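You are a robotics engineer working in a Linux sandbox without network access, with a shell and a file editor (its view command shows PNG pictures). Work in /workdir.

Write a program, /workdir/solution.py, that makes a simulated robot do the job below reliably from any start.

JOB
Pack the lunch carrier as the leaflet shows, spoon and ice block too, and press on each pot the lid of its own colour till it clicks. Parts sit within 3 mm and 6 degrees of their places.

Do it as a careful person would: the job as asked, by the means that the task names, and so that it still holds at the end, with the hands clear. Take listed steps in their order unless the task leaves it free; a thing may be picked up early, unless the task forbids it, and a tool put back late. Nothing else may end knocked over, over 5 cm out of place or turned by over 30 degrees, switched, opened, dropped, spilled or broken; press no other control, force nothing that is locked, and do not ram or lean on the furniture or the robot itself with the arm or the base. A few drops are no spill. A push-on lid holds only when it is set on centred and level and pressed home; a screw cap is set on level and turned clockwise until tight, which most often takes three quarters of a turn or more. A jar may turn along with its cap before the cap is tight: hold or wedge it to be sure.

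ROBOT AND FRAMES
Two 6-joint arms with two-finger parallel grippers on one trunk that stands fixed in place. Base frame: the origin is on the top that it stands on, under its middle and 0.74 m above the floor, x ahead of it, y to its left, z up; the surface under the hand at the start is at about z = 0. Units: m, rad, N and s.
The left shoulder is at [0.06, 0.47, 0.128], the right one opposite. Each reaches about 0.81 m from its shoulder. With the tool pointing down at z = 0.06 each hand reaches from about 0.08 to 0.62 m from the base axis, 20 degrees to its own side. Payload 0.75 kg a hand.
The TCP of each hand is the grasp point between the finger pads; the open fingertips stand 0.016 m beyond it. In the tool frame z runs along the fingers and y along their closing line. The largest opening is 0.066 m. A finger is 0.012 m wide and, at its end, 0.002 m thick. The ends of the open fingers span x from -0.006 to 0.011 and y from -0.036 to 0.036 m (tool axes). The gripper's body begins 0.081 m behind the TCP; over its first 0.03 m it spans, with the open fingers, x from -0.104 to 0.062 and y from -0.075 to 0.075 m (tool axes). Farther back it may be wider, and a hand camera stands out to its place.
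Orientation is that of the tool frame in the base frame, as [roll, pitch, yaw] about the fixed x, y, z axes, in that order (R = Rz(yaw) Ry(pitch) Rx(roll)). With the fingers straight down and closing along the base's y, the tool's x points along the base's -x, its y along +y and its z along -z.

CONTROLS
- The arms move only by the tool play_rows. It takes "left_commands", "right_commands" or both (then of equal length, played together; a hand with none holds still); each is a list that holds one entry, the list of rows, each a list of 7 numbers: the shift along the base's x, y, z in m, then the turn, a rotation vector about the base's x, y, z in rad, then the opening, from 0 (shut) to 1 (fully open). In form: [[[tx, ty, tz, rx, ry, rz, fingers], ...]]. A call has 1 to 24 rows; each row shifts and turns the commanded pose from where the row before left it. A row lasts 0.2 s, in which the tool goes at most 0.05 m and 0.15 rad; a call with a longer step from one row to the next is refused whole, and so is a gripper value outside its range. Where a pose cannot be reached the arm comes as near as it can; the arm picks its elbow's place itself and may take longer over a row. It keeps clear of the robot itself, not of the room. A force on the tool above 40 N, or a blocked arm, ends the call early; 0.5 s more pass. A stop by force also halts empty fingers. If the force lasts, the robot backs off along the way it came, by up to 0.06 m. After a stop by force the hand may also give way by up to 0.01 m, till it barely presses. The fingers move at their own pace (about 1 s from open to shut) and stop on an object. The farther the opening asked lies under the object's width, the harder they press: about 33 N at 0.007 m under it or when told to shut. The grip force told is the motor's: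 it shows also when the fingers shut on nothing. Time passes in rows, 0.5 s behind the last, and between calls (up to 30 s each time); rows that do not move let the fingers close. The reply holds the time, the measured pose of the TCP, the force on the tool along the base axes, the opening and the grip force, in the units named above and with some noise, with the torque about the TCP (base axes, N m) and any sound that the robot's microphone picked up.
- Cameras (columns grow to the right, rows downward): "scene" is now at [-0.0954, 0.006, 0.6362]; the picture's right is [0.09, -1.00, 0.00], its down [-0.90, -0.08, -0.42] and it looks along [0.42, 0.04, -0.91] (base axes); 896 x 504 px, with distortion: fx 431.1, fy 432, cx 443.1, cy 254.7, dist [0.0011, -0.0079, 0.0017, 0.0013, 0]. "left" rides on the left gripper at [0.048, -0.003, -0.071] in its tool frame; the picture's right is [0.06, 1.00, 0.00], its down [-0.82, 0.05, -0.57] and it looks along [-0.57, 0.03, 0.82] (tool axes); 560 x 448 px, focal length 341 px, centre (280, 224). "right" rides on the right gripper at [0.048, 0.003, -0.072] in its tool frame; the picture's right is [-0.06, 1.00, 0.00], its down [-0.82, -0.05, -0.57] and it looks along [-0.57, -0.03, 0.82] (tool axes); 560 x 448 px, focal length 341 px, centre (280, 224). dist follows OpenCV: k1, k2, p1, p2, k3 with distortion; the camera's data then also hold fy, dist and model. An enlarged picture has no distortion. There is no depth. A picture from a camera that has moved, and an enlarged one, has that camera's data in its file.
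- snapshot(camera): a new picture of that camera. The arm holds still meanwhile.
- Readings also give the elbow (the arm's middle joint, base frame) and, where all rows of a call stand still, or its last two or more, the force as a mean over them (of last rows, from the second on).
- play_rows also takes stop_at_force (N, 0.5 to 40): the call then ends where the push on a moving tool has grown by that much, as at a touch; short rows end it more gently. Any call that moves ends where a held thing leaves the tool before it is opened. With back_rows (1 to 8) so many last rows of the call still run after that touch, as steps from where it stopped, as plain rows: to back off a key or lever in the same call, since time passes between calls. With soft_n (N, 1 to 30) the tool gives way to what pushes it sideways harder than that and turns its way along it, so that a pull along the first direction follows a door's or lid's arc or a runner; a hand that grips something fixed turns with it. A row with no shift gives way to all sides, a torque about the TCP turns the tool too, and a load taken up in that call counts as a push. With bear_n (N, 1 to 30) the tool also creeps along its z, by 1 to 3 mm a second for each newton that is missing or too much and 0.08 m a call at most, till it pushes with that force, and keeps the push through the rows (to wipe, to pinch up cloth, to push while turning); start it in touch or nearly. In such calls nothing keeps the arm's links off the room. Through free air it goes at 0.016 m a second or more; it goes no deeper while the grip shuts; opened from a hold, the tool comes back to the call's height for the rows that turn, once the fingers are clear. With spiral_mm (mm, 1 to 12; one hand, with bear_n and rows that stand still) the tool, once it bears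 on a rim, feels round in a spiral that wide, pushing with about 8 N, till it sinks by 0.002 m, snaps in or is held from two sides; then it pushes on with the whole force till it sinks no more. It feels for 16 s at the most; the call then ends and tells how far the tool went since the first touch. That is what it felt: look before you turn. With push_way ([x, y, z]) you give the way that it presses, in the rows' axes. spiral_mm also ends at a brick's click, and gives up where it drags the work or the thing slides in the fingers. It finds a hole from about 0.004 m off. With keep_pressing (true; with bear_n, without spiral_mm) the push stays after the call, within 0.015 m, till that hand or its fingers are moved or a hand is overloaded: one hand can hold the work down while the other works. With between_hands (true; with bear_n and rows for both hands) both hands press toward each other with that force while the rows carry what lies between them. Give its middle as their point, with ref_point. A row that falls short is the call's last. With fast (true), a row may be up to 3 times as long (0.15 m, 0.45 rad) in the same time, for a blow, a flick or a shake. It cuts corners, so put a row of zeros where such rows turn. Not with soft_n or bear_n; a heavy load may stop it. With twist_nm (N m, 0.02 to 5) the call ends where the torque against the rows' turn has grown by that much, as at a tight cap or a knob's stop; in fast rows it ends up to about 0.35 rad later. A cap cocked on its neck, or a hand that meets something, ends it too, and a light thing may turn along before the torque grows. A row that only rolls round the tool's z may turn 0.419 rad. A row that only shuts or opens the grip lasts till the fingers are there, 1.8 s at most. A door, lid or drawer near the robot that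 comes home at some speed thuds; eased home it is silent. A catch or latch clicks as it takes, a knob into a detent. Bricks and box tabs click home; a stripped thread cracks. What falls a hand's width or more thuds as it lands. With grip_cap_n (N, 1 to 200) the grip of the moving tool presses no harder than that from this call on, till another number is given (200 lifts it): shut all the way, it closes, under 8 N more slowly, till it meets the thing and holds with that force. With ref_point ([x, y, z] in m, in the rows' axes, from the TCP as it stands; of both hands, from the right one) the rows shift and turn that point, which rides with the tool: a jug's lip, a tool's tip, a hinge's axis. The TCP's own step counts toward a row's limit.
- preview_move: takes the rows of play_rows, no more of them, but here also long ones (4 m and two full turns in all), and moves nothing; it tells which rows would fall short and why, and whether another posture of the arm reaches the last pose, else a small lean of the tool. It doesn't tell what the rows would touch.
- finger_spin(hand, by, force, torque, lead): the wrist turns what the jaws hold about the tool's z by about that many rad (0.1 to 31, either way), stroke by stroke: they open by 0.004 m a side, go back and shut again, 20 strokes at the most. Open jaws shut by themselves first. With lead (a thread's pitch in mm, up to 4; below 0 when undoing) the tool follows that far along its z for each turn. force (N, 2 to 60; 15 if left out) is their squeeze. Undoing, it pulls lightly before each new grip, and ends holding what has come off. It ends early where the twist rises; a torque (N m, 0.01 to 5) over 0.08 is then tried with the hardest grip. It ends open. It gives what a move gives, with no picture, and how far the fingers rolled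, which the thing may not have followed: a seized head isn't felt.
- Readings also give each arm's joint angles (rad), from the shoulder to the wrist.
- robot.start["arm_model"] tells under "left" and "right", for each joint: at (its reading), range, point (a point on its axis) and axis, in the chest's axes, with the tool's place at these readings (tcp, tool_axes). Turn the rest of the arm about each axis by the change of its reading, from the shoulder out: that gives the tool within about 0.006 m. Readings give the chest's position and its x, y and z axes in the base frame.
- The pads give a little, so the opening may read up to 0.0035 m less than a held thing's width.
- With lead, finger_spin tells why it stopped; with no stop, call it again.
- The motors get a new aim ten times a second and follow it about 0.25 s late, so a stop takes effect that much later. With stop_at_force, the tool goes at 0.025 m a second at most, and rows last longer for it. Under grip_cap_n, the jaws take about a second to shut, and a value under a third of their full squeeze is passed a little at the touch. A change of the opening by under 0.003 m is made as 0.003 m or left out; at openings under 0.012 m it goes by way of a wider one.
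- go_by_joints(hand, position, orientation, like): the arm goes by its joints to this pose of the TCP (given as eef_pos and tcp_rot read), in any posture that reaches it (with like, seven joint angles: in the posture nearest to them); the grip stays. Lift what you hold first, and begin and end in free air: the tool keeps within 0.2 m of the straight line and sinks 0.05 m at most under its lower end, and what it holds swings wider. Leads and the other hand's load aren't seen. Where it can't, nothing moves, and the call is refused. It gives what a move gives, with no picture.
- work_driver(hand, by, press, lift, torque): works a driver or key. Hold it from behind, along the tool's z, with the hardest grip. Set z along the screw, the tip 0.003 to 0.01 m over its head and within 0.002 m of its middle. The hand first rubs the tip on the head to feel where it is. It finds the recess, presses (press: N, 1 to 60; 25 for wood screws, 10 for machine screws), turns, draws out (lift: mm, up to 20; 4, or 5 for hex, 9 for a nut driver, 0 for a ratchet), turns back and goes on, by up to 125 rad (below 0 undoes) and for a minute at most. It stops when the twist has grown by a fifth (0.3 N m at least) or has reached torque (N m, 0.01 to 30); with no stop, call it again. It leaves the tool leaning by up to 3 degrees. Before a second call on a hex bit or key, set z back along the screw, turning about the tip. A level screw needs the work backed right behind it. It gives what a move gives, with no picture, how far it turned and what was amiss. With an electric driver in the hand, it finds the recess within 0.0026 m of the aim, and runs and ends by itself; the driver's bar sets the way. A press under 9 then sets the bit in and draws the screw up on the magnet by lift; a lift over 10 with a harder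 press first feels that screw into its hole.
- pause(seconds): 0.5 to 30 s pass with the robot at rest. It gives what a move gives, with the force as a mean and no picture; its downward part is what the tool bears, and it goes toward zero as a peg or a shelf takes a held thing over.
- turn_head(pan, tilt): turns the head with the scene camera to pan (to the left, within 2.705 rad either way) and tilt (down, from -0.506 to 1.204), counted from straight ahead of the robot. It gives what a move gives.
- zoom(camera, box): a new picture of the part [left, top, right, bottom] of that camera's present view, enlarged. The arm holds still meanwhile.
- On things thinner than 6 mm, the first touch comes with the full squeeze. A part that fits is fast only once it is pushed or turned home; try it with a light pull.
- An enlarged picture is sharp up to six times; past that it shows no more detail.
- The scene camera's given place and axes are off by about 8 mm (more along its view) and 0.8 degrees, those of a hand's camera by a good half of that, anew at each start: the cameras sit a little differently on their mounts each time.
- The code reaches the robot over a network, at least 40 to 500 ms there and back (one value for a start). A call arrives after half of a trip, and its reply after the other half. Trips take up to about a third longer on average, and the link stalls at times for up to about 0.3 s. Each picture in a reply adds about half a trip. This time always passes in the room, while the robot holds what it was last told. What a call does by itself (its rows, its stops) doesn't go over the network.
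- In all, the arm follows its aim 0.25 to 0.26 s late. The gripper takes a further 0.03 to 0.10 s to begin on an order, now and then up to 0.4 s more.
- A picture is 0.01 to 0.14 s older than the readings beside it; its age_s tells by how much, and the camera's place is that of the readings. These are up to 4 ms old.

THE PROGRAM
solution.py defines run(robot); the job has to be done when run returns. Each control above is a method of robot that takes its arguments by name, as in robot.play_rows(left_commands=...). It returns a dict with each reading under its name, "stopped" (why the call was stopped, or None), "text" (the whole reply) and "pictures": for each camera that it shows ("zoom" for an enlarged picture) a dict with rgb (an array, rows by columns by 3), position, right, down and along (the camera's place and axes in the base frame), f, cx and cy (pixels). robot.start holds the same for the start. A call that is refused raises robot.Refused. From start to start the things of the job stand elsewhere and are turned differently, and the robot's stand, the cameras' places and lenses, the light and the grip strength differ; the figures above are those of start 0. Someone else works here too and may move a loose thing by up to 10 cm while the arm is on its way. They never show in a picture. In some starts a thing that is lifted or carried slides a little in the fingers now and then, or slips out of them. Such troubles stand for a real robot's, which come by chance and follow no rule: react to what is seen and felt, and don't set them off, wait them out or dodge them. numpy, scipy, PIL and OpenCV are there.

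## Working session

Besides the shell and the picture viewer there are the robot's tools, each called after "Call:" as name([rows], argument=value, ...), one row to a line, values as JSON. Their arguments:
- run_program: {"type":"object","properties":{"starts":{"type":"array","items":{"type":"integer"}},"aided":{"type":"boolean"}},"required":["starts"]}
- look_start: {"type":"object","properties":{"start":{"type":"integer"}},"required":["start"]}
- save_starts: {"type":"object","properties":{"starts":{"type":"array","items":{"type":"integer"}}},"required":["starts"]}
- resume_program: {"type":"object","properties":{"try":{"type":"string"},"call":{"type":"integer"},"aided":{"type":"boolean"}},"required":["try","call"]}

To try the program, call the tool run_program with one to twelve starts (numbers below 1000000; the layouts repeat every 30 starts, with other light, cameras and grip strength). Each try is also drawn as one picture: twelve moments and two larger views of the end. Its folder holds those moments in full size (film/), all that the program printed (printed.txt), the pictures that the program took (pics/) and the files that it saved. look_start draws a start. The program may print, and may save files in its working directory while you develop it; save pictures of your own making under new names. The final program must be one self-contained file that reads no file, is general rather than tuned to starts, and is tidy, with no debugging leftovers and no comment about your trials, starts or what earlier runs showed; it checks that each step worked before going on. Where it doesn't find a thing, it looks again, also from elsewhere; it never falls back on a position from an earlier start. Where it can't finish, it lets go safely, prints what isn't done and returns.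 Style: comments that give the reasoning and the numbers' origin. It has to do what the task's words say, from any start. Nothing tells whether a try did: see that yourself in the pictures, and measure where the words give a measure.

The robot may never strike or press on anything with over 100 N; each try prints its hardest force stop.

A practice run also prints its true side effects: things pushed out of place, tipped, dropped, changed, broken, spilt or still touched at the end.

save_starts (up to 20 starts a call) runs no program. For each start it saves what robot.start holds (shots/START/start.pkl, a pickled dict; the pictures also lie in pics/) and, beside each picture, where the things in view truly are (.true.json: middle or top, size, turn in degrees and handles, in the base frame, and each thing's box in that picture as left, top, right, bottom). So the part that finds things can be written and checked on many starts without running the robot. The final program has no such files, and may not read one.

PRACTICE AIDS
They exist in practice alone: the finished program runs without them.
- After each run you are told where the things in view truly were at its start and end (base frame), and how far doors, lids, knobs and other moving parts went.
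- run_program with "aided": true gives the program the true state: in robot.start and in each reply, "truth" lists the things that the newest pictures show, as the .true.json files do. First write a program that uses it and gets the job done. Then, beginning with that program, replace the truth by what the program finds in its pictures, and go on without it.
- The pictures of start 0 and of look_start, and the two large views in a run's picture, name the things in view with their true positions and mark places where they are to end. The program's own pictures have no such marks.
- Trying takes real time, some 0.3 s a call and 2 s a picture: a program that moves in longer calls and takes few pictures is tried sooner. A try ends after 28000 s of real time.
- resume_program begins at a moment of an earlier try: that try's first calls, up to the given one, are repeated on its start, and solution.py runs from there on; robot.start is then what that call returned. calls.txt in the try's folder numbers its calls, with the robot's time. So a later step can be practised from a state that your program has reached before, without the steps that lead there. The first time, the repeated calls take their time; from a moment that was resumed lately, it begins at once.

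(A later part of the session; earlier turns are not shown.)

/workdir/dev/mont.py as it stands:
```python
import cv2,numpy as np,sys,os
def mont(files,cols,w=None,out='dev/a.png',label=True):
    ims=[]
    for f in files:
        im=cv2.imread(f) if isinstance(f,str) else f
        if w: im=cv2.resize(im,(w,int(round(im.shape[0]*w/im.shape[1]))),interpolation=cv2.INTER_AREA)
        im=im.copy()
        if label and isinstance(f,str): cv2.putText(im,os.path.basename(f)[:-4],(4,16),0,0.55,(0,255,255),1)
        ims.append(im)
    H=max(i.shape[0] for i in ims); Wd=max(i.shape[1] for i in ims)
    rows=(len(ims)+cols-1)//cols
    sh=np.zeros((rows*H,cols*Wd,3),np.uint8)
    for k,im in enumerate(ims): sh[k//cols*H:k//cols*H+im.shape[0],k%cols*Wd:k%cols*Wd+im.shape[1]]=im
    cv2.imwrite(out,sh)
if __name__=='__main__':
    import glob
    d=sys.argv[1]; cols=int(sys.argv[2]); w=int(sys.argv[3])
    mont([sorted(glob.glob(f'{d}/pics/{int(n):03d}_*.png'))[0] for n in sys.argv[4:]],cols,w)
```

```bash
cd /workdir; sed -n 1,360p src/p7_job.py
```

```text
# ---------------------------------------------------------------- the job

LID_RISE = 0.0347       # a lid that is home has its underside this far over that of its pot
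MOST_TROUBLES = 9       # with one part, before it is given up
HEAD_TILT = 1.07        # shows the whole top and the leaflet's lower half
ON_THE_TOP = spread([0.004, 0.004, 0.0004], [0.004, 0.004, 0.08])       # doubt about a part that stands there
PERCHED = spread([0.005, 0.005, 0.01], 0.2)       # and about one that has fallen onto something
FREER_FIT = 0.8         # with so much doubt a shape fits more easily, so its merit counts less
IN_A_WELL = spread(0.002, 0.04)
# The handle is too slim for its size to tell its height. If it is not down, that shows as a shift instead.
IN_THE_CRADLES = spread([0.002, 0.002, 0.0002], [0.002, 0.002, 0.03])
IN_THE_FINGERS = spread([0.003, 0.0005, 0.003], [0.01, 0.04, 0.012])   # tool axes: the pads leave x, z and pitch free


class Part:
    """pose: where it lies loose, if known. seated: its pose in the carrier's frame, once packed."""

    def __init__(self, kind, colour, well=None):
        self.kind, self.colour, self.well = kind, colour, well
        self.shape, self.pose, self.seated, self.last_place = SHAPES[kind], None, None, None
        self.handled = self.clicked = self.done = False
        self.troubles = 0

    def __str__(self):
        return f'{self.colour} {self.kind}'


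class Job:
    def __init__(self, robot):
        self.robot, self.calibration = robot, Calibration()
        self.arms = {hand: Arm(robot, hand, self.calibration) for hand in SIDE}
        self.calibrated, self.leaflet, self.carrier_known = set(), None, False
        self.parts, self.shunned = [], []
        self.held = self.grasp = self.in_hand = None      # the part in the fingers; its pose in the tool frame

    # ------------------------------------------------------------ what is where

    def pose_of(self, part):
        return part.pose if part.seated is None else self.calibration.carrier() @ part.seated

    def solids(self, parts):
        return [solid for part in parts if part is not self.held and self.pose_of(part) is not None
                for solid in placed(self.pose_of(part), part.shape.solids)]

    def obstacles(self, but=None):
        solids = self.solids(self.others(but))
        if self.carrier_known:
            solids += placed(self.calibration.carrier(), carrier_shape().solids)
        if self.leaflet is not None:
            solids += placed(self.leaflet, LEAFLET.solids)
        return Obstacles(solids, self.shunned)

    def blockers(self, view, parts):
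        """The solids of these parts and of the held one, in the camera's frame."""
        solids = placed(inv(self.calibration.camera(view)), self.solids(parts))
        if self.held and view.camera != 'scene':
            solids += placed(inv(self.calibration.mount(view.camera)) @ self.in_hand, self.held.shape.solids)
        return solids

    def others(self, part):
        return [other for other in self.parts if other is not part]

    def twins(self, part):
        """A pot's lid, or a lid's pot; none for the other parts."""
        return [other for other in self.others(part) if other.colour == part.colour]

    def seat(self, part):
        """Where a part belongs, in the carrier's frame. A pot has play, so a lid can centre it."""
        if part.kind == 'spoon':
            return SPOON_SEAT
        return flat(*WELLS[part.well], 0, PLATE_TOP + (LID_RISE if part.kind == 'lid' else 0))

    def apart(self, view, part, wholly=True):
        """The view without the other part of the same colour, whose edges would mislead; or without
        only those edges, where the one may lie on the other."""
        back = inv(self.calibration.camera(view))
        if wholly:
            return view.without(placed(back, self.solids(self.twins(part))))
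        for twin in self.twins(part):
            if self.solids([twin]):
                M = back @ self.pose_of(twin)
                view = view.without_edges(apply(M, visible_outline(view, [Member(twin.shape, twin.colour)], M, [])[0]))
        return view

    # ------------------------------------------------------------ seeing

    def scene_view(self):
        return View('scene', self.robot.snapshot(camera='scene')['pictures']['scene'])

    def enlarged(self, view, points):
        pixels = view.pixels(apply(inv(self.calibration.camera(view)), points))
        half = np.maximum(np.ptp(pixels, axis=0) / 2 + 12, view.size / 12)
        half = np.minimum((half / view.size).max(), 0.5) * view.size
        middle = np.clip((pixels.min(axis=0) + pixels.max(axis=0)) / 2, half, view.size - half)
        frame = [int(round(v)) for v in np.r_[middle - half, middle + half]]
        return View('scene', self.robot.zoom(camera='scene', box=frame)['pictures']['zoom'])

    def carrier_members(self):
        """Only its own edges count: what is packed has too much play to tell where it is."""
        return [Member(carrier_shape([part.well for part in self.parts if part.seated is not None]))]

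    def carrier_in(self, view):
        return lambda x: inv(self.calibration.camera(view, x)) @ self.calibration.carrier(x)

    def see_carrier(self, view):
        """Learns from a view of the carrier, and tells how many points of its edges were found."""
        relation = self.carrier_in(view)
        self.calibration.loosen_carrier(0.0003)
        members, blockers = self.carrier_members(), self.blockers(view, self.parts)
        expected, doubt = self.calibration.expect(relation)
        found = best_fit(view, members, expected, doubt, blockers, 8)
        if found.share < 0.8:
            # It is light and may have been nudged. To believe that takes a clearly better fit.
            nudged = best_fit(view, members, expected, doubt + spread([0.005, 0.005, 0], [0, 0, 0.033]), blockers, 16)
            if nudged.count * nudged.share > max(45, 1.3 * found.count * found.share):
                found = nudged
                self.calibration.loosen_carrier(0.005)
        dev('fit', 'carrier', view, members, found, blockers, expected)  #DEV
        if found.share < 0.5 or found.count < 30:
            return 0
        self.calibration.learn(relation, found)
        return found.count

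    def find_carrier(self, view):
        yaws = np.arange(0, np.pi, np.pi / 24)
        frames = [flat(0, 0, yaw, PLATE_TOP) for yaw in yaws]
        k, (x, y, _) = rectangle_search(view, self.calibration.camera(view), frames, (0.125, 0.102), [0.016] * 3)
        before = yaw_of(self.calibration.carrier())

        def merit(yaw):
            """Only the wells tell which way round it is; once they are filled, memory must."""
            if any(part.seated is not None for part in self.parts):
                return np.cos(yaw - before)
            self.calibration.reset_carrier(flat(x, y, yaw), 0.008)
            expected, doubt = self.calibration.expect(self.carrier_in(view))
            return best_fit(view, self.carrier_members(), expected, doubt, tries=4).count
        self.calibration.reset_carrier(flat(x, y, max(yaws[k], yaws[k] + np.pi, key=merit)), 0.008)
        return self.see_carrier(view)

    def find_leaflet(self, view):
        """The leaflet faces the robot within some degrees. Its lowest 0.1 m stands out against the wood."""
        camera = self.calibration.camera(view)
        yaws = np.radians(np.arange(-114, -65, 3))
        k, (x, y, _) = rectangle_search(view, camera, [flat(0, 0, yaw) @ BOARD @ flat(0, 0.05) for yaw in yaws],
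                                        (0.21, 0.05), (0.014, 0.014, 0))
        doubt = spread([0.01, 0.01, 0.002], [0.004, 0.004, 0.04])
        found = fit(view, [Member(LEAFLET)], inv(camera) @ flat(x, y, yaws[k]), doubt)
        dev('fit', 'leaflet', view, [Member(LEAFLET)], found, [], inv(camera) @ flat(x, y, yaws[k]))  #DEV
        T = camera @ found.pose
        return flat(T[0, 3], T[1, 3], yaw_of(T)) if found.share > 0.35 else None

    def read_leaflet(self, view):
        """The colours of the five wells, read off the leaflet's view from above; None if unclear."""
        board = self.leaflet @ BOARD
        view = self.enlarged(view, apply(board, ring(0.06, 0.045, 0, 0, *np.mean([PLAN[2], PLAN[3]], axis=0))))
        # The five squares are sampled together, at whichever shift shows the most colour in all of them.
        square, steps = np.linspace(-0.009, 0.009, 5), np.arange(-0.02, 0.021, 0.002)
        points = grid(steps, steps)[:, None, None] + np.c_[PLAN, np.zeros(5)][:, None] + grid(square, square)
        pixels = view.pixels(apply(inv(self.calibration.camera(view)) @ board, points))
        levels = np.stack([view.sample(pixels, np.minimum(tint(view.rgb, colour), 0.8)).mean(axis=2)
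                           for colour in POT_COLOURS], axis=2)
        best = levels[levels.max(axis=2).sum(axis=1).argmax()]
        colours = [POT_COLOURS[k] for k in best.argmax(axis=1)]
        dev('say', 'plan', colours, best.max(axis=1).round(2), np.sort(best, axis=1)[:, -2].round(2))  #DEV
        return colours if len(set(colours)) == 5 and best.max(axis=1).min() > 0.2 else None

    def spot_upright(self, view, part):
        """The pose in which an upright part best explains a patch of its colour, if well enough."""
        camera = self.calibration.camera(view)
        packed = [self.pose_of(twin) for twin in self.twins(part) if twin.seated is not None]
        least = 0.72 if part.colour in POT_COLOURS else 0.55
        guesses = [guess_pose(view, camera, part.kind, blob) for blob in blobs(view, part.colour)]
        for score, T in sorted(guesses, key=lambda guess: -guess[0]):
            if score > least and all(np.linalg.norm((T - twin)[:2, 3]) > 0.045 for twin in packed):
                return T @ flat(0, 0, np.pi) if part.kind == 'spoon' and bowl_shows(view, inv(camera) @ T) < 0 else T
        return None

    def spot_fallen(self, view, part):
        """A part's pose, however it lies, from enlarged views of its colour's patches and of where it was."""
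        camera = self.calibration.camera(view)
        places = [view.on_plane(camera, middle_of(blob), 0.02) for blob in blobs(view, part.colour)]
        places = [place for place in places if on_table(*place[:2])]
        around = []
        if part.last_place is not None:
            places = sorted(places, key=lambda place: np.linalg.norm(place - part.last_place))[:5] + [part.last_place]
            # An overturned pot is too pale to make a patch until it is enlarged. One such view spans 0.15 x 0.27 m.
            around = part.last_place + grid((0, -0.11, 0.11), (0, -0.2, 0.2))[1:]
        best = 0.0, None
        for place, enough in [(place, 120) for place in places[:6]] + [(place, 45) for place in around]:
            if best[0] < enough and on_table(*place[:2]):
                found = self.search(self.enlarged(view, place + ring(0.07, 0.07, 0)), part)
                best = max(best, found, key=lambda option: option[0])
        return best[1]

    def search(self, view, part):
        """Merit and pose of the best fit of a part to any patch of its colour, on the top or on other things."""
        camera, obstacles, options = self.calibration.camera(view), self.obstacles(part), [(0.0, None)]
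        blockers, kind = self.blockers(view, self.others(part)), part.kind
        # Only the ice block is so slim that it could be upset without having been in the fingers.
        upset = part.handled or kind == 'ice block'
        rests, leans = (RESTS[kind], LEANS[kind]) if upset else (RESTS[kind][:1], [])
        for blob in sorted(blobs(view, part.colour), key=cv2.contourArea)[-4:]:
            pixel = middle_of(blob)
            place = view.on_plane(camera, pixel, 0.03)
            if not on_table(*place[:2]):
                continue
            fits = locate(self.apart(view, part), camera, kind, part.colour, rests, pixel, 0,
                          ON_THE_TOP + spread(0.001, 0.005), blockers)
            options += [(merit, T) for merit, T in fits if obstacles.distance(apply(T, CORNERS[kind])) > -0.003]
            for floor in (PLATE_TOP, RIM_TOP, 0.05) if obstacles.distance(place[None]) < 0.045 else ():
                fits = locate(self.apart(view, part, False), camera, kind, part.colour, rests + leans, pixel, floor,
                              PERCHED, blockers)
                options += [(FREER_FIT * obstacles.bears(kind, T) * merit, T) for merit, T in fits]
        dev('say', 'search', str(part), [(round(m), round(np.degrees(lean_of(T))), *(T[:3, 3] * 1e3).astype(int).tolist()) for m, T in sorted(options[1:], key=lambda o: -o[0])[:5]])  #DEV
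        return max(options, key=lambda option: option[0])

    def survey(self):
        """Finds the carrier, the leaflet and all loose parts, with the arms out of the way. What is
        not found is sought again with the head turned and the arms elsewhere."""
        sought = None
        for pan, tilt, stand in ((0, HEAD_TILT, 0), (0, 0.95, 1), (0.5, 1.1, 1), (-0.5, 1.1, 1), (0, 1.2, 2)):
            for arm in self.arms.values():
                self.park(arm, stand)
            self.robot.turn_head(pan=pan, tilt=tilt)
            view = self.scene_view()
            if sought is None or not self.carrier_known:
                self.carrier_known = bool((self.carrier_known and self.see_carrier(view)) or self.find_carrier(view))
            if not self.parts:
                self.leaflet = self.find_leaflet(view)
                colours = self.leaflet is not None and self.read_leaflet(view)
                if not colours:
                    continue
                # The leaflet's order: back row of pots, front row, their lids likewise, spoon and ice.
                self.parts = [Part(kind, colours[well], well) for kind in ('pot', 'lid') for well in range(5)]
                self.parts += [Part('spoon', 'pink'), Part('ice block', 'blue', ICE_WELL)]
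            if sought is None:
                sought = [part for part in self.parts if part.seated is None and part is not self.held]
            for part in sought:
                if part.pose is not None:
                    part.last_place = np.r_[part.pose[:2, 3], 0.02]
                part.pose = None if part.handled else self.spot_upright(view, part)
            for part in sought:
                if part.pose is None:
                    part.pose = self.spot_fallen(view, part)
            sought = [part for part in sought if part.pose is None]
            dev('say', 'survey', pan, self.carrier_known, [str(part) for part in sought])  #DEV
            if self.carrier_known and not sought:
                break
        if not (self.carrier_known and self.parts):
            raise Trouble('the carrier or the leaflet was not found')

    def see_fingers(self, view):
        """The fingers' outlines tell how the camera truly sits on the gripper."""
        def relation(x):
            return inv(self.calibration.mount(view.camera, x))
        members = [Member(finger_shape(view.width))]
        found = best_fit(view, members, *self.calibration.expect(relation), tries=8)
        dev('fit', 'fingers', view, members, found, [], relation(self.calibration.x))  #DEV
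        if found.share > 0.55:
            self.calibration.learn(relation, found)
        return found.share > 0.55

    def see_loose(self, view, part):
        """Measures a loose part in a hand's view, where it was or wherever and however else it shows."""
        blockers = self.blockers(view, self.others(part))
        shape = TUMBLED[part.kind] if part.handled else part.shape

        def measure(guess):
            frame, level = resting(part.kind, guess)[0], not perched(part.kind, guess)
            members, under = [Member(shape, part.colour, inv(frame))], guess @ frame
            if level:
                under = flat(*under[:2, 3], yaw_of(under))

            def relation(x):
                return inv(self.calibration.camera(view, x)) @ under
            expected, doubt = self.calibration.expect(relation)
            doubt = doubt + (ON_THE_TOP if level else PERCHED)
            found = best_fit(self.apart(view, part, level), members, expected, doubt, blockers, 6, 0.9)
            if part.kind == 'spoon':
                found = lengthwise(view, members, found, doubt, blockers)
            dev('fit', str(part), view, members, found, blockers, expected)  #DEV
            camera = self.calibration.camera(view)
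            T = camera @ found.pose @ inv(frame)
            merit = merit_of(view, camera, part.kind, part.colour, T, found)
            if level:
                return merit, found, frame, relation
            return FREER_FIT * self.obstacles(part).bears(part.kind, T) * merit, found, frame, None
        merit, found, frame, relation = measure(part.pose)
        stands = upright(part.pose) and merit > found.merit
        if found.share < 0.8 or (part.handled and not stands):
            better, guess = self.search(view, part)
            if better > 1.15 * merit:
                merit, found, frame, relation = measure(guess)
        if not merit:
            raise Trouble(f'the {part} is not where it was')
        if relation:
            self.calibration.learn(relation, found, ON_THE_TOP)
        under = self.calibration.camera(view) @ found.pose
        T = (flat(*under[:2, 3], yaw_of(under), under[2, 3]) if relation else under) @ inv(frame)
        # Of the poses that look alike, the nearest to the old. The spoon's bowl may be out of view.
        alike = [T @ flat(0, 0, yaw) for yaw in np.linspace(0, 2 * np.pi, max(SYMMETRY[part.kind], 2), endpoint=False)]
        part.pose = max(alike, key=lambda T: np.trace(inv(part.pose) @ T))

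    def see_held(self, view):
        """Measures how the held part sits in the fingers, as it may have slid; tells whether it is seen."""
        part, mount = self.held, self.calibration.mount(view.camera)
        to_part = np.eye(6)
        to_part[:3, :3] = to_part[3:, 3:] = self.in_hand[:3, :3].T
        to_part[:3, 3:] = self.in_hand[:3, :3].T @ np.cross(np.eye(3), self.in_hand[:3, 3] - (0.003, 0, 0.01)).T
        members, before = [Member(part.shape, part.colour)], inv(mount) @ self.in_hand
        doubt = to_part @ IN_THE_FINGERS @ to_part.T
        found = fit(view, members, before, doubt * 0.03)
        for widen, enough in ((1, 0.9), (9, 0.7)):
            if found.share < enough:
                slid = best_fit(self.apart(view, part), members, before, doubt * widen, (), 12, 0.92)
                slid = fit(view, members, slid.pose, doubt * 0.03)
                found = slid if slid.count > 1.08 * found.count else found
        dev('fit', 'held ' + str(part), view, members, found, [], before)  #DEV
        if found.share < 0.55 or found.count < 30:
            return False
        self.in_hand = mount @ found.pose
        return True

    def see_packed(self, view, part, seat):
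        """A part's pose in the carrier's frame, measured near its seat; None if it is not seen there."""
        carrier = inv(self.calibration.camera(view)) @ self.calibration.carrier()
        others = [other for other in self.others(part) if part.kind != 'lid' or other not in self.twins(part)]
        blockers = self.blockers(view, others) + placed(carrier, carrier_shape().solids[1:])
        members, doubt = [Member(part.shape, part.colour)], IN_THE_CRADLES if part.kind == 'spoon' else IN_A_WELL
        found = best_fit(self.apart(view, part), members, carrier @ seat, doubt, blockers, 4, 0.7)
        if part.kind == 'spoon':
            found = lengthwise(view, members, found, doubt, blockers)
        dev('fit', 'packed ' + str(part), view, members, found, blockers, carrier @ seat)  #DEV
        return inv(carrier) @ found.pose if found.share > 0.55 and found.count > 30 else None

    # ------------------------------------------------------------ moving

    def lowest(self, tool):
        """Height of the fingertips, or of what they hold, with the tool at this pose."""
        points = [FINGERTIP] if not self.held else apply(self.in_hand, CORNERS[self.held.kind])
        return apply(tool, points)[:, 2].min()

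    def rise(self, arm):
        """Straight up, till the fingers and what they hold are over everything on the top."""
        for _ in range(3):
            lacking = CARRY_HEIGHT - self.lowest(arm.tool)
            if lacking > 0.005:
                arm.go_straight(raised(arm.tool, lacking), STEADY)

    def travel(self, arm, goal):
        """Up, round to over the goal and down to it."""
        self.rise(arm)
        load = apply(self.in_hand, CORNERS[self.held.kind]) if self.held else None
        lacking = max(0, CARRY_HEIGHT - self.lowest(goal))
        opening = max(arm.width, arm.opening)
        arm.go(sweep(self.calibration, arm.hand, arm.tool, raised(goal, lacking), self.obstacles(), opening, load))
        if lacking > 0.008:
            arm.go_straight(goal, STEADY)

    def park(self, arm, stand=0):
```

```bash
cd /workdir; sed -n 360,700p src/p7_job.py
```

```text
    def park(self, arm, stand=0):
        """Beside the work, where the arm hides least from the head."""
        x, y, z = ((0.33, 0.5, 0.25), (0.16, 0.76, 0.25), (0.3, 0.3, 0.3))[stand]
        side = SIDE[arm.hand]
        goal = tool_pose((x, side * y, z), np.arctan2(side * (y - 0.47), x - 0.06))
        if np.linalg.norm(arm.miss(goal)[:3]) > 0.04:
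            self.travel(arm, goal)

    def take_over(self, hand):
        """Clears the way for one arm, and before its first use lets it learn its errors."""
        arm = self.arms[hand]
        for other in self.arms.values():
            if other is not arm:
                self.park(other)
        if hand not in self.calibrated:
            self.calibrate(arm)
            self.calibrated.add(hand)
        return arm

    def calibrate(self, arm):
        """Views of the carrier from three sides and heights set the joints' errors apart."""
        foot, good, fingers = shoulder(arm.hand)[:2], 0, False
        arm.opening = FULL_OPENING
        for turn, height in ((0, 0.2), (1.2, 0.16), (-1.2, 0.12), (0, 0.15), (0.6, 0.2)):
            middle = self.calibration.carrier()[:2, 3]
            heading = np.arctan2(*(middle - foot)[::-1]) + turn
            out = middle - 0.07 * np.array([np.cos(heading), np.sin(heading)]) - foot
            spot = foot + out * min(1, 0.49 / np.linalg.norm(out))
            self.travel(arm, tool_pose((*spot, height), np.arctan2(*(middle - spot)[::-1])))
            view = arm.look()
            fingers = self.see_fingers(view) or fingers
            good += self.see_carrier(view) > 100
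            if fingers and good >= 3:
                return
        raise Trouble(f'the {arm.hand} camera does not make out the carrier')

    # ------------------------------------------------------------ picking and placing

    def pick(self, arm, part, grasp):
        planned = part.pose
        arm.opening = opening_for(grasp.width)
        self.travel(arm, look_pose(part.pose @ grasp.tool, part.kind, part.pose))
        # It is measured from afar, and again from just over it in case someone has moved it since.
        for look in range(4):
            before = part.pose
            self.see_loose(arm.look(), part)
            change = untwist(inv(planned) @ part.pose)
            if np.linalg.norm(change[:3]) > 0.035 or np.linalg.norm(change[3:]) > 0.35:
                raise Amiss(f'the {part} has moved')
            if look and np.linalg.norm((part.pose - before)[:3, 3]) < 0.003:
                break
            arm.settle(backed_off(part.pose @ grasp.tool, part.kind, part.pose, 0.008), 0.002)
        goal, part.handled = part.pose @ grasp.tool, True
        arm.lower(goal, 10)
        if arm.miss(goal)[2] < -0.005:
            raise Trouble(f'the fingers met something at the {part}')
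        for _ in range(3):
            miss = arm.miss(goal)
            if abs(miss[2]) > (0.0018 if GRIP_HEIGHT[part.kind] < 0.01 else 0.004) or np.hypot(*miss[:2]) > 0.0025:
                arm.feel(goal, 12)
        arm.set_opening(0)
        if not self.gripping(arm, grasp):
            raise Trouble(f'the fingers did not shut on the {part}')
        # The pads centre the part and turn it square to them.
        self.held, self.grasp, self.in_hand = part, grasp, inv(grasp.tool)
        self.in_hand[[0, 2], 3] = (inv(arm.tool) @ part.pose)[[0, 2], 3]
        dev('say', 'picked', str(part), arm.width, (arm.miss(goal) * 1e3).round(1))  #DEV
        self.rise(arm)

    def gripping(self, arm, grasp):
        """The pads give, so the opening reads up to 3.5 mm less than the width between them."""
        return -0.0045 < arm.width - grasp.width < 0.003

    def check_grip(self, arm):
        if not self.gripping(arm, self.grasp):
            raise Trouble(f'the {self.held} slipped out of the fingers')

    def measure_held(self, arm):
        self.check_grip(arm)
        view = arm.look()
        if not self.see_held(view):
            raise Trouble(f'the {self.held} is not seen in the fingers')
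        return view

    def release(self, arm):
        """Opens and draws the fingers back along themselves, to where the camera has the part in view."""
        part, self.held = self.held, None
        part.pose = arm.tool @ self.in_hand
        arm.set_opening(opening_for(self.grasp.width))
        tool = arm.tool
        clear = backed_off(tool, part.kind, part.pose, 0.01)
        arm.go(straight(tool, clear, 0.01) + [look_pose(tool, part.kind, part.pose)], STEADY)

    def set_down(self, arm, spot):
        part = self.held
        self.travel(arm, raised(spot, CARRY_HEIGHT) @ inv(self.in_hand))
        self.check_grip(arm)
        self.see_held(arm.look())
        arm.go_straight(raised(spot, 0.025) @ inv(self.in_hand), STEADY)
        arm.lower(raised(spot, -0.003) @ inv(self.in_hand), 7)
        self.release(arm)
        part.pose = spot
        self.see_loose(arm.look(), part)

    def vantage(self, arm, view):
        """The pose nearby from which the camera best sees the carrier past what the fingers hold."""
        mount, obstacles, carrier = self.calibration.mount(arm.hand), self.obstacles(), self.calibration.carrier()
        around, held = self.solids(self.parts), placed(inv(mount) @ self.in_hand, self.held.shape.solids)

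        def merit(offset):
            tool = pose(p=rz(heading_of(arm.tool)) @ offset) @ arm.tool
            back, q = inv(tool @ mount), self.calibration.joints_for(arm.hand, tool)
            normals = visible_outline(view, self.carrier_members(), back @ carrier, placed(back, around) + held)[1]
            # Edges must run both ways to fix a place.
            return (np.log(1 + min(np.linalg.eigvalsh(normals.T @ normals)[0], 80)) - 8 * np.linalg.norm(offset) -
                    0.3 * (strain(q) + crowding(arm.hand, q, tool, arm.width, obstacles)))
        offset = max(product((-0.1, -0.06, -0.03, 0, 0.04), (-0.06, -0.03, 0, 0.03, 0.06), (0, 0.03)), key=merit)
        return pose(p=rz(heading_of(arm.tool)) @ offset) @ arm.tool

    def insert(self, arm, seat):
        """Lowers the held part onto its seat (carrier's frame), and presses it home if it is a lid."""
        part, snaps = self.held, arm.snaps
        entry = {'spoon': 0.027, 'lid': PLATE_TOP + 0.044}.get(part.kind, RIM_TOP) - seat[2, 3]

        def goal(height):
            return self.calibration.carrier() @ raised(seat, height) @ inv(self.in_hand)

        def is_in():
            """A lid rests 2 mm high till it is pressed. Anything much higher sits on a rim."""
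            dev('say', 'down', (arm.miss(goal(0)) * 1e3).round(1), arm.force)  #DEV
            return arm.miss(goal(0))[2] > -0.004 or (part.kind == 'lid' and arm.snaps > snaps)

        for attempt in range(4):
            self.travel(arm, goal(CARRY_HEIGHT + 0.003 - seat[2, 3]))
            view = self.measure_held(arm)
            if self.see_carrier(view) < 120:
                self.travel(arm, self.vantage(arm, view))
                if not self.see_carrier(self.measure_held(arm)):
                    raise Trouble('the carrier is not where it was')
                self.travel(arm, goal(CARRY_HEIGHT + 0.003 - seat[2, 3]))
            arm.go_straight(goal(entry + 0.02), STEADY)
            self.see_carrier(self.measure_held(arm))
            arm.settle(goal(entry + 0.005), 0.001)
            dev('say', 'hover', (arm.miss(goal(entry + 0.005)) * 1e3).round(1))  #DEV
            arm.lower(goal(-0.003), 8)
            # Feeling round for the hole can drag the light carrier: it is for a part that is still
            # up on the rim after a fresh aim.
            if attempt and part.kind != 'spoon' and not is_in() and -arm.miss(goal(0))[2] > 0.55 * entry:
                arm.seek()
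            if is_in():
                break
        else:
            raise Trouble(f'the {part} does not go in')
        if part.kind == 'lid':
            part.clicked = part.clicked or arm.snaps > snaps or self.press(arm)
        self.release(arm)
        self.check_packed(arm, part)

    def check_packed(self, arm, part):
        view, seat = arm.look(), self.seat(part)
        self.see_carrier(view)
        seen = self.see_packed(view, part, seat)
        dev('say', 'packed', str(part), None if seen is None else (untwist(inv(seat) @ seen) * 1e3).round(1))  #DEV
        if seen is None or not sits_well(part.kind, seat, seen):
            part.done, part.seated = False, None
            part.pose = self.calibration.carrier() @ (seat if seen is None else seen)
            raise (Trouble if seen is None else Amiss)(f'the {part} does not sit in its place')
        part.done, part.seated, part.pose = part.kind != 'lid' or part.clicked, seat, None

    def press(self, arm):
        """Pushes down, some 4 N more each time, till the lid snaps; tells whether it did. The arm
        yields like a spring, the softer the farther it reaches out."""
        reach = np.linalg.norm(arm.tool[:2, 3] - shoulder(arm.hand)[:2])
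        step, snaps, top, pushed = np.array([0, 0, -0.0105 * reach ** 2, 0, 0, 0]), arm.snaps, arm.tool[2, 3], 0
        while arm.snaps == snaps and pushed < 16 and arm.force[2] < 35 and top - arm.tool[2, 3] < 0.008:
            pushed = 0 if arm.play([step / 2, step / 2, 0 * step]) else pushed + 1
            dev('say', 'press', round((top - arm.tool[2, 3]) * 1e3, 1), arm.force, arm.width, arm.snaps - snaps)  #DEV
            if not pushed:
                break
        if pushed:
            arm.play([-step * pushed / 3] * 3)
        return arm.snaps > snaps

    def review(self, part):
        """Checks a packed part from close by. A lid that has not clicked is pressed with the shut fingertips."""
        T = self.pose_of(part)
        options = grasp_options(self.calibration, part.kind, T, self.obstacles(part))
        if not options:
            raise Trouble(f'no arm reaches the {part}')
        grasp = min(options.values(), key=lambda option: option[0])[1]
        arm, outlook = self.take_over(grasp.hand), look_pose(T @ grasp.tool, part.kind, T)
        arm.opening = FULL_OPENING
        self.travel(arm, outlook)
        self.check_packed(arm, part)
        if part.done:
            return
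        T, snaps = self.pose_of(part), arm.snaps
        touch = raised(T @ grasp.tool, heights('lid', T).max() - apply(T @ grasp.tool, FINGERTIP)[2])
        arm.set_opening(0)
        arm.settle(raised(touch, 0.008), 0.003)
        arm.lower(raised(touch, -0.003), 8)
        part.clicked = arm.snaps > snaps or self.press(arm)
        arm.go_straight(outlook, STEADY)
        arm.set_opening(FULL_OPENING)
        self.check_packed(arm, part)
        if not part.done:
            part.seated, part.pose = None, self.pose_of(part)       # to be taken off and set on anew
            raise Amiss(f'the {part} did not click')

    def audit(self):
        """Looks over what is packed with the head's camera. What seems amiss is due for a review."""
        covered = [self.twins(part)[0] for part in self.parts if part.kind == 'lid' and part.seated is not None]
        packed = [part for part in self.parts if part.done and part not in covered]
        if not packed:
            return
        for arm in self.arms.values():
            self.park(arm)
        self.robot.turn_head(pan=0, tilt=HEAD_TILT)
        view = self.enlarged(self.scene_view(), apply(self.calibration.carrier(), ring(0.14, 0.12, 0.03)))
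        if not self.see_carrier(view):
            raise Trouble('the carrier is not where it was')
        for part in packed:
            seen = self.see_packed(view, part, part.seated)
            dev('say', 'audit', str(part), None if seen is None else (untwist(inv(part.seated) @ seen) * 1e3).round(1))  #DEV
            part.done = seen is not None and sits_well(part.kind, part.seated, seen)

    def pack(self, part):
        """One pick and place: to the part's seat, or to a spot from where it can get there. A loose
        neighbour that leaves the fingers no room is taken out of the way first."""
        carrier, points = self.calibration.carrier(), apply(part.pose, CORNERS[part.kind])
        move = plan_move(self.calibration, part.kind, part.pose, carrier @ self.seat(part), self.obstacles(part))
        for other in [other for other in self.others(part) if other.pose is not None and move.cost > CRAMPED]:
            if np.linalg.norm(apply(other.pose, CORNERS[other.kind])[:, None] - points, axis=2).min() < 0.02:
                aside = lift_out(self.calibration, other.kind, other.pose, self.obstacles(other))
                part, move = (other, aside) if aside.cost < move.cost else (part, move)
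        if move.cost > HOPELESS:
            raise Trouble(f'no arm has room to move the {part}')
        dev('say', 'MOVE', str(part), move.grasp.hand, round(move.cost, 2), round(np.degrees(np.arcsin(move.grasp.tool[2, 0]))), move.target[:3, 3].round(3))  #DEV
        arm, place = self.take_over(move.grasp.hand), part.pose
        try:
            self.pick(arm, part, move.grasp)
            place = move.target
            if heights(part.kind, move.target).min() > 0.005:
                self.insert(arm, inv(carrier) @ move.target)
            else:
                self.set_down(arm, move.target)
        except Trouble:
            self.shunned.append(place @ move.grasp.tool)
            raise

    def recover(self):
        """Gets the hands clear, finds everything anew and puts down what is still held."""
        if self.held and not self.gripping(self.arms[self.grasp.hand], self.grasp):
            self.held.pose, self.held = flat(*self.arms[self.grasp.hand].tool[:2, 3]), None
        for arm in self.arms.values():
            if arm.opening == 0 and not self.held:
                arm.set_opening(opening_for(arm.width))
        try:
            self.survey()
        finally:
            if self.held:
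                arm, kind = self.arms[self.grasp.hand], self.held.kind
                attitude = inv(resting(kind, arm.tool @ self.in_hand)[0])
                grasp = self.grasp._replace(tool=inv(self.in_hand))
                self.set_down(arm, put_aside(self.calibration, kind, grasp, attitude, self.obstacles()).target)

    def leave(self):
        """Gets the hands clear. What could not be put away is lowered onto whatever is under it."""
        if self.held:
            arm = self.arms[self.grasp.hand]
            arm.lower(raised(arm.tool, -self.lowest(arm.tool)), 7)
            self.release(arm)
        for arm in self.arms.values():
            self.park(arm)

    def next_part(self):
        for part in self.parts:
            if not part.done and part.troubles < MOST_TROUBLES and (part.kind != 'lid' or self.twins(part)[0].done):
                return part
        return None

    def do(self):
        """Takes the parts in turn. What is packed is looked over before each new kind of part, and at the end."""
        astray, audited, troubles = True, 'pot', 0
        for _ in range(100):
            part = None
            try:
                if astray:
                    self.recover()
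                astray, part = False, self.next_part()
                due = part and part.kind
                dev('mark', str(part))  #DEV
                if part and part.seated is not None:
                    self.review(part)
                elif due != audited:
                    self.audit()
                    audited = due
                elif part is None:
                    break
                elif part.pose is None:
                    raise Trouble(f'the {part} was not found')
                else:
                    self.pack(part)
                    part.troubles //= 2     # it has got on, so it is worth more tries
            except (Trouble, self.robot.Refused) as trouble:
                print(trouble)
                dev('say', 'TROUBLE', trouble)  #DEV
                astray, troubles = not isinstance(trouble, Amiss), troubles + 1
                if part:
                    part.troubles += 1
                dev('mark', 'trouble')  #DEV
                if troubles > 4 * MOST_TROUBLES and not self.held:
                    break
        try:
            self.leave()
        except (Trouble, self.robot.Refused) as trouble:
            print(trouble)
        missing = [str(part) for part in self.parts if not part.done] if self.parts else ['everything']
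        print('Not done: ' + ', '.join(missing) if missing else 'The carrier is packed.')


def sits_well(kind, seat, T):
    """The task allows 3 mm and 6 degrees. The spoon can lie anywhere along its cradles; a part that
    is down in a well cannot be that far off, so there the limit only leaves room for the measurement."""
    error, limit = untwist(inv(seat) @ T), 0.0023 if kind == 'spoon' else 0.004
    return np.hypot(*error[:2]) < limit and abs(error[2]) < 0.0045 and np.linalg.norm(error[3:]) < 0.1


def run(robot):
    Job(robot).do()
```

```bash
cd /workdir; cat dev/t_bowl2.py; echo ------; cat dev/exp_spoon.py; echo ------; cat dev/devtail.py; echo -----; cat dev/off.py; echo ----; cat dev/build.py; ls runs 2>/dev/null | tail -20; ls
```

```text
from off import *
import glob,collections
def oval(hx,hy,z,x): 
    a=np.linspace(0,2*np.pi,32,endpoint=False); return np.c_[x+hx*np.cos(a),hy*np.sin(a),np.full(32,z)]
B=Shape([Outline(oval(.0158,.0118,.008,-.081),'rim',lambda X,eye:X[:,0]<-0.068),
         Outline(grid((-.066,-.045),(-.004,.004),(.007,)),'rim',lambda X,eye:(abs(X[:,0]+.0555)<.0085))],[])
res=collections.defaultdict(list); rng=np.random.default_rng(1); D=[]
for d in sorted(sum([glob.glob('/workdir/runs/%s_*'%p) for p in ['02[678]','031']],[])):
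    r=Run(os.path.basename(d)); done=set()
    for e in r.L:
        if e[0]!='fit' or e[2] not in('pink spoon','packed pink spoon') or e[3] in done or e[3]>len(r.fs) or '027_start8' in d: continue
        done.add(e[3]); j,v=r.at(e[3]); sp=[p for p in j.parts if p.kind=='spoon'][0]
        if e[2]=='pink spoon': j.see_loose(v,sp); T=sp.pose
        else: j.see_carrier(v); T=j.calibration.carrier()@j.see_packed(v,sp,SPOON_SEAT)
        M=inv(j.calibration.camera(v))@T; bl=j.blockers(v,j.others(sp)); row=[]
        for yaw in (0,np.pi):
            f=fit(v,[Member(B)],M@flat(0,0,yaw),spread(0.002,0.005),bl); row+=[f.share,f.count,f.count/max(f.share,1e-9)]
            if yaw==0 and f.share>.8: D.append(untwist(inv(M)@f.pose)[:3]*1e3)
        res[(e[2],v.camera=='scene')].append(row+[bowl_shows(v,M),os.path.basename(d)[-12:],e[3]])
print(np.median(D,axis=0).round(2))
for k,rows in res.items():
    A=np.array([x[:7] for x in rows]); print(k,len(A))
    for name,i in (('bowl',0),('other',3)):
        m=A[:,i+2]>=15; print('  ',name,m.sum(),'share',np.percentile(A[m,i],[0,5,25,50,75,95,100]).round(2) if m.any() else '','count',np.percentile(A[m,i+1],[0,5,50,95,100]) if m.any() else '')
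    print('   grey',np.percentile(A[:,6],[0,5,50,95,100]).round(2), [(x[7],x[8],round(x[0],2),x[1]) for x in rows if x[2]>=15 and x[0]<.6][:6])
------

def _run(robot):
    """only the spoon: misplaced several times over, to practise taking it out of the cradles"""
    job=Job(robot); job.survey(); job.parts=[p for p in job.parts]; sp=job.parts[10]; insert=job.insert
    for off in ((-.0045,0),(.007,0),(-.009,0),(0,.006)):
        todo=[off]
        def bad(arm,seat):
            return insert(arm,seat@flat(*todo.pop()) if todo else seat)
        job.insert=bad; sp.troubles=0
        if sp.seated is not None: sp.pose,sp.seated,sp.done=job.pose_of(sp),None,False
        job.next_part=lambda: None if sp.done or sp.troubles>=MOST_TROUBLES else sp
        job.shunned.clear(); dev('say','ROUND',off); job.do(); dev('say','RESULT',sp.done,sp.troubles)
        if not sp.done: break
------
import pickle as _pk, time as _tm, traceback as _tb, copy as _cp
_LOG=[]; _N=[0]; _TXT=open('dev.txt','w'); _PIC=[0]; _JOB=[None]; _TRUTH={}
np.set_printoptions(suppress=True,linewidth=200)
def _state():
    j=_JOB[0]
    if j is None or not hasattr(j,'parts'): return None
    s={k:v for k,v in j.__dict__.items() if k not in ('robot','arms','calibration','parts','held','grasp')}
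    s['grasp']=tuple(j.grasp) if j.grasp else None; s['held']=j.parts.index(j.held) if j.held else None
    s['parts']=[{k:v for k,v in p.__dict__.items() if k!='shape'} for p in j.parts]; s['x'],s['P']=j.calibration.x,j.calibration.P
    s['arms']={h:{k:v for k,v in a.__dict__.items() if k not in ('robot','calibration')} for h,a in j.arms.items()}
    return _cp.deepcopy(s)
def dev(kind,*a):
    if kind=='say': _TXT.write(f'[{_N[0]}] '+' '.join(str(x) for x in a)+'\n')
    elif kind=='mark': _LOG.append(('mark',_N[0],a[0],_state()))
    elif kind=='move':
        h,dq,miss,n,st,F=a; _LOG.append(('move',_N[0],)+a)
        _TXT.write(f'[{_N[0]}]   mv {h[0]} n{n} dq {np.round(dq*1e3).astype(int)} miss {np.round(miss[:3]*1e3,1)} {np.round(miss[3:]*1e3).astype(int)} F {F} {"STOP" if st else ""}\n')
    elif kind=='fit':
        name,v,mem,f,bl,exp=a; e=untwist(inv(exp)@f.pose)
        P=visible_outline(v,mem,f.pose,list(bl))[0] if f.count else np.zeros((0,3))
        _LOG.append(('fit',_N[0],name,v.pic,v.pixels(apply(f.pose,P)).astype(np.float32),f.share,f.count,f.pose,exp))
        _TXT.write(f'[{_N[0]}]   fit {name} pic{v.pic} {f.share:.2f} n{f.count} d {np.round(e[:3]*1e3,1) if f.count else ""} {np.round(e[3:]*1e3).astype(int) if f.count else ""}\n')
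    _TXT.flush()
_View=View.__init__
def _vi(self,*a,**k):
    _View(self,*a,**k); self.pic=_PIC[0]
    _LOG.append(('view',_N[0],self.pic,self.camera,{x:y for x,y in a[1].items() if x!='rgb'},self.width,_state()))
View.__init__=_vi
_Job=Job.__init__
def _ji(self,*a): _Job(self,*a); _JOB[0]=self
Job.__init__=_ji
def restore(j,s):
    s=_cp.deepcopy(s); j.calibration.x,j.calibration.P=s.pop('x'),s.pop('P'); j.parts=[]
    for d in s.pop('parts'):
        p=Part(d['kind'],d['colour'],d['well']); p.__dict__.update(d); j.parts.append(p)
    h=s.pop('held'); j.held=None if h is None else j.parts[h]; g=s.pop('grasp'); j.grasp=Grasp(*g) if g else None
    for h,d in s.pop('arms').items(): j.arms[h].__dict__.update(d)
    j.__dict__.update(s); return j
class _Robot:
    def __init__(s,r): s.r=r; s.start=r.start; s.Refused=r.Refused; _LOG.append(('start',0,s.strip(r.start)))
    def strip(s,r):
        r=dict(r); r['pictures']={k:{a:b for a,b in v.items() if a!='rgb'} for k,v in r.get('pictures',{}).items()}
        T=r.get('truth') or []
        for t in (T['things'] if isinstance(T,dict) else T):
            now=np.r_[np.array(t['centre'])*1e3,t.get('yaw',0),t.get('tilt',0)]; old=_TRUTH.get(t['name'])
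            if old is not None and np.abs(now-old).max()>.9: _TXT.write(f'[{_N[0]}]   TRUE {t["name"]} {np.round(now).astype(int)}\n')
            _TRUTH[t['name']]=now
        r.pop('truth',None) if not T else None
        return r
    def __getattr__(s,name):
        def f(**k):
            _N[0]+=1; r=getattr(s.r,name)(**k); _PIC[0]+=len(r.get('pictures',{})); _LOG.append(('call',_N[0],name,k,s.strip(r)))
            for l in r['text'].splitlines():
                if not l.startswith(('left','right','clock','chest','head','stops so','truth')) and name=='play_rows': _TXT.write(f'[{_N[0]}]   TEXT {l[:260].replace("; the commanded pose now lies on the row","#").split("#")[0]}\n')
            return r
        return f
_run=run
def run(robot):
    t=_tm.time(); c=_tm.process_time()
    try: _run(_Robot(robot))
    except Exception:
        _TXT.write(_tb.format_exc()); print(_tb.format_exc()[-600:])
    finally:
        _pk.dump(_LOG,open('log.pkl','wb')); _TXT.close(); print('real',round(_tm.time()-t),'cpu',round(_tm.process_time()-c),'pics',_PIC[0])
-----
"""offline access to logged views with the job's state"""
import sys,os; sys.path.insert(0,'/workdir/dev')
import build; os.makedirs('/tmp/off',exist_ok=True); build.build(True,'/tmp/off/sold.py'); os.chdir('/tmp/off'); sys.path.insert(0,'/tmp/off')
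import sold; from sold import *
import pickle,cv2
from show import rundir,files
from mont import mont
class Run:
    def __init__(s,name):
        s.name=name; s.d=rundir(name); s.L=pickle.load(open(s.d+'/log.pkl','rb')); s.fs=files(s.d)
        s.views={e[2]:e for e in s.L if e[0]=='view'}; s.fits={}
        for e in s.L:
            if e[0]=='fit': s.fits.setdefault(e[3],[]).append(e)
        s.calls={e[1]:e for e in s.L if e[0]=='call'}
    def truth(s,k):
        T=s.calls[s.views[k][1]][4].get('truth') or []
        return {t['name']:t for t in (T['things'] if isinstance(T,dict) else T)}
    def at(s,k):
        _,n,pic,cam,meta,width,state=s.views[k]
        class R: start=next((e[2] for e in s.L if e[0]=='start0'),s.L[0][2])
        j=restore(Job(R()),state); sold._PIC[0]=k
        v=View(cam,dict(meta,rgb=cv2.imread(s.fs[k-1])[...,::-1].copy()),width)
        if cam!='scene': v.hide_fingers(j.calibration.mount(cam))
        sold._LOG.clear(); return j,v
def lastfits(): return [e for e in sold._LOG if e[0]=='fit']
def draw(v,w=420,text=''):
    im=np.uint8(np.clip(v.rgb,0,255))[...,::-1].copy(); sc=w/im.shape[1]; im=cv2.resize(im,None,fx=sc,fy=sc,interpolation=cv2.INTER_AREA); last={e[2]:e for e in lastfits()}
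    for j,e in enumerate(last.values()):
        col=[(255,255,0),(255,0,255),(0,255,0)][j%3]
        for p in e[4][::2]:
            if np.abs(p).max()<5000: cv2.circle(im,tuple(np.round(((p+.5)*sc-.5)*16).astype(int)),12,col,-1,cv2.LINE_AA,4)
        if j<4: cv2.putText(im,f'{e[2]} {e[5]:.2f}',(34,14+14*j),0,.42,col,1)
    cv2.putText(im,str(v.pic),(2,14),0,.45,(0,255,255),1); cv2.putText(im,text,(2,im.shape[0]-6),0,.45,(0,255,255),1); return im
def show(ims,cols=4): mont(ims,cols,out='/workdir/dev/a.png')
----
import glob,sys
def build(dev=True,out='/workdir/solution.py',tail=None):
    src=''.join(open(f).read() for f in sorted(glob.glob('/workdir/src/p*.py')))
    if not dev: src=''.join(l for l in src.splitlines(True) if '#DEV' not in l)
    if dev: src+='\n\n'+open('/workdir/dev/devtail.py').read()
    if tail: src+='\n\n'+open(tail).read()
    open(out,'w').write(src.rstrip('\n')+'\n')
if __name__=='__main__':
    build('final' not in sys.argv,tail=next((a for a in sys.argv[1:] if a.endswith('.py')),None))
    build(False,'/workdir/dev/sol.py')
028_start233
029_start126
030_start22
031_start234
031_start235
031_start236
031_start237
031_start238
031_start239
031_start240
031_start241
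031_start242
031_start243
031_start244
031_start245
032_start243
033_start10
033_start13
033_start6
033_start8
__pycache__
dev
pics
runs
shots
solution.py
src
start0
```

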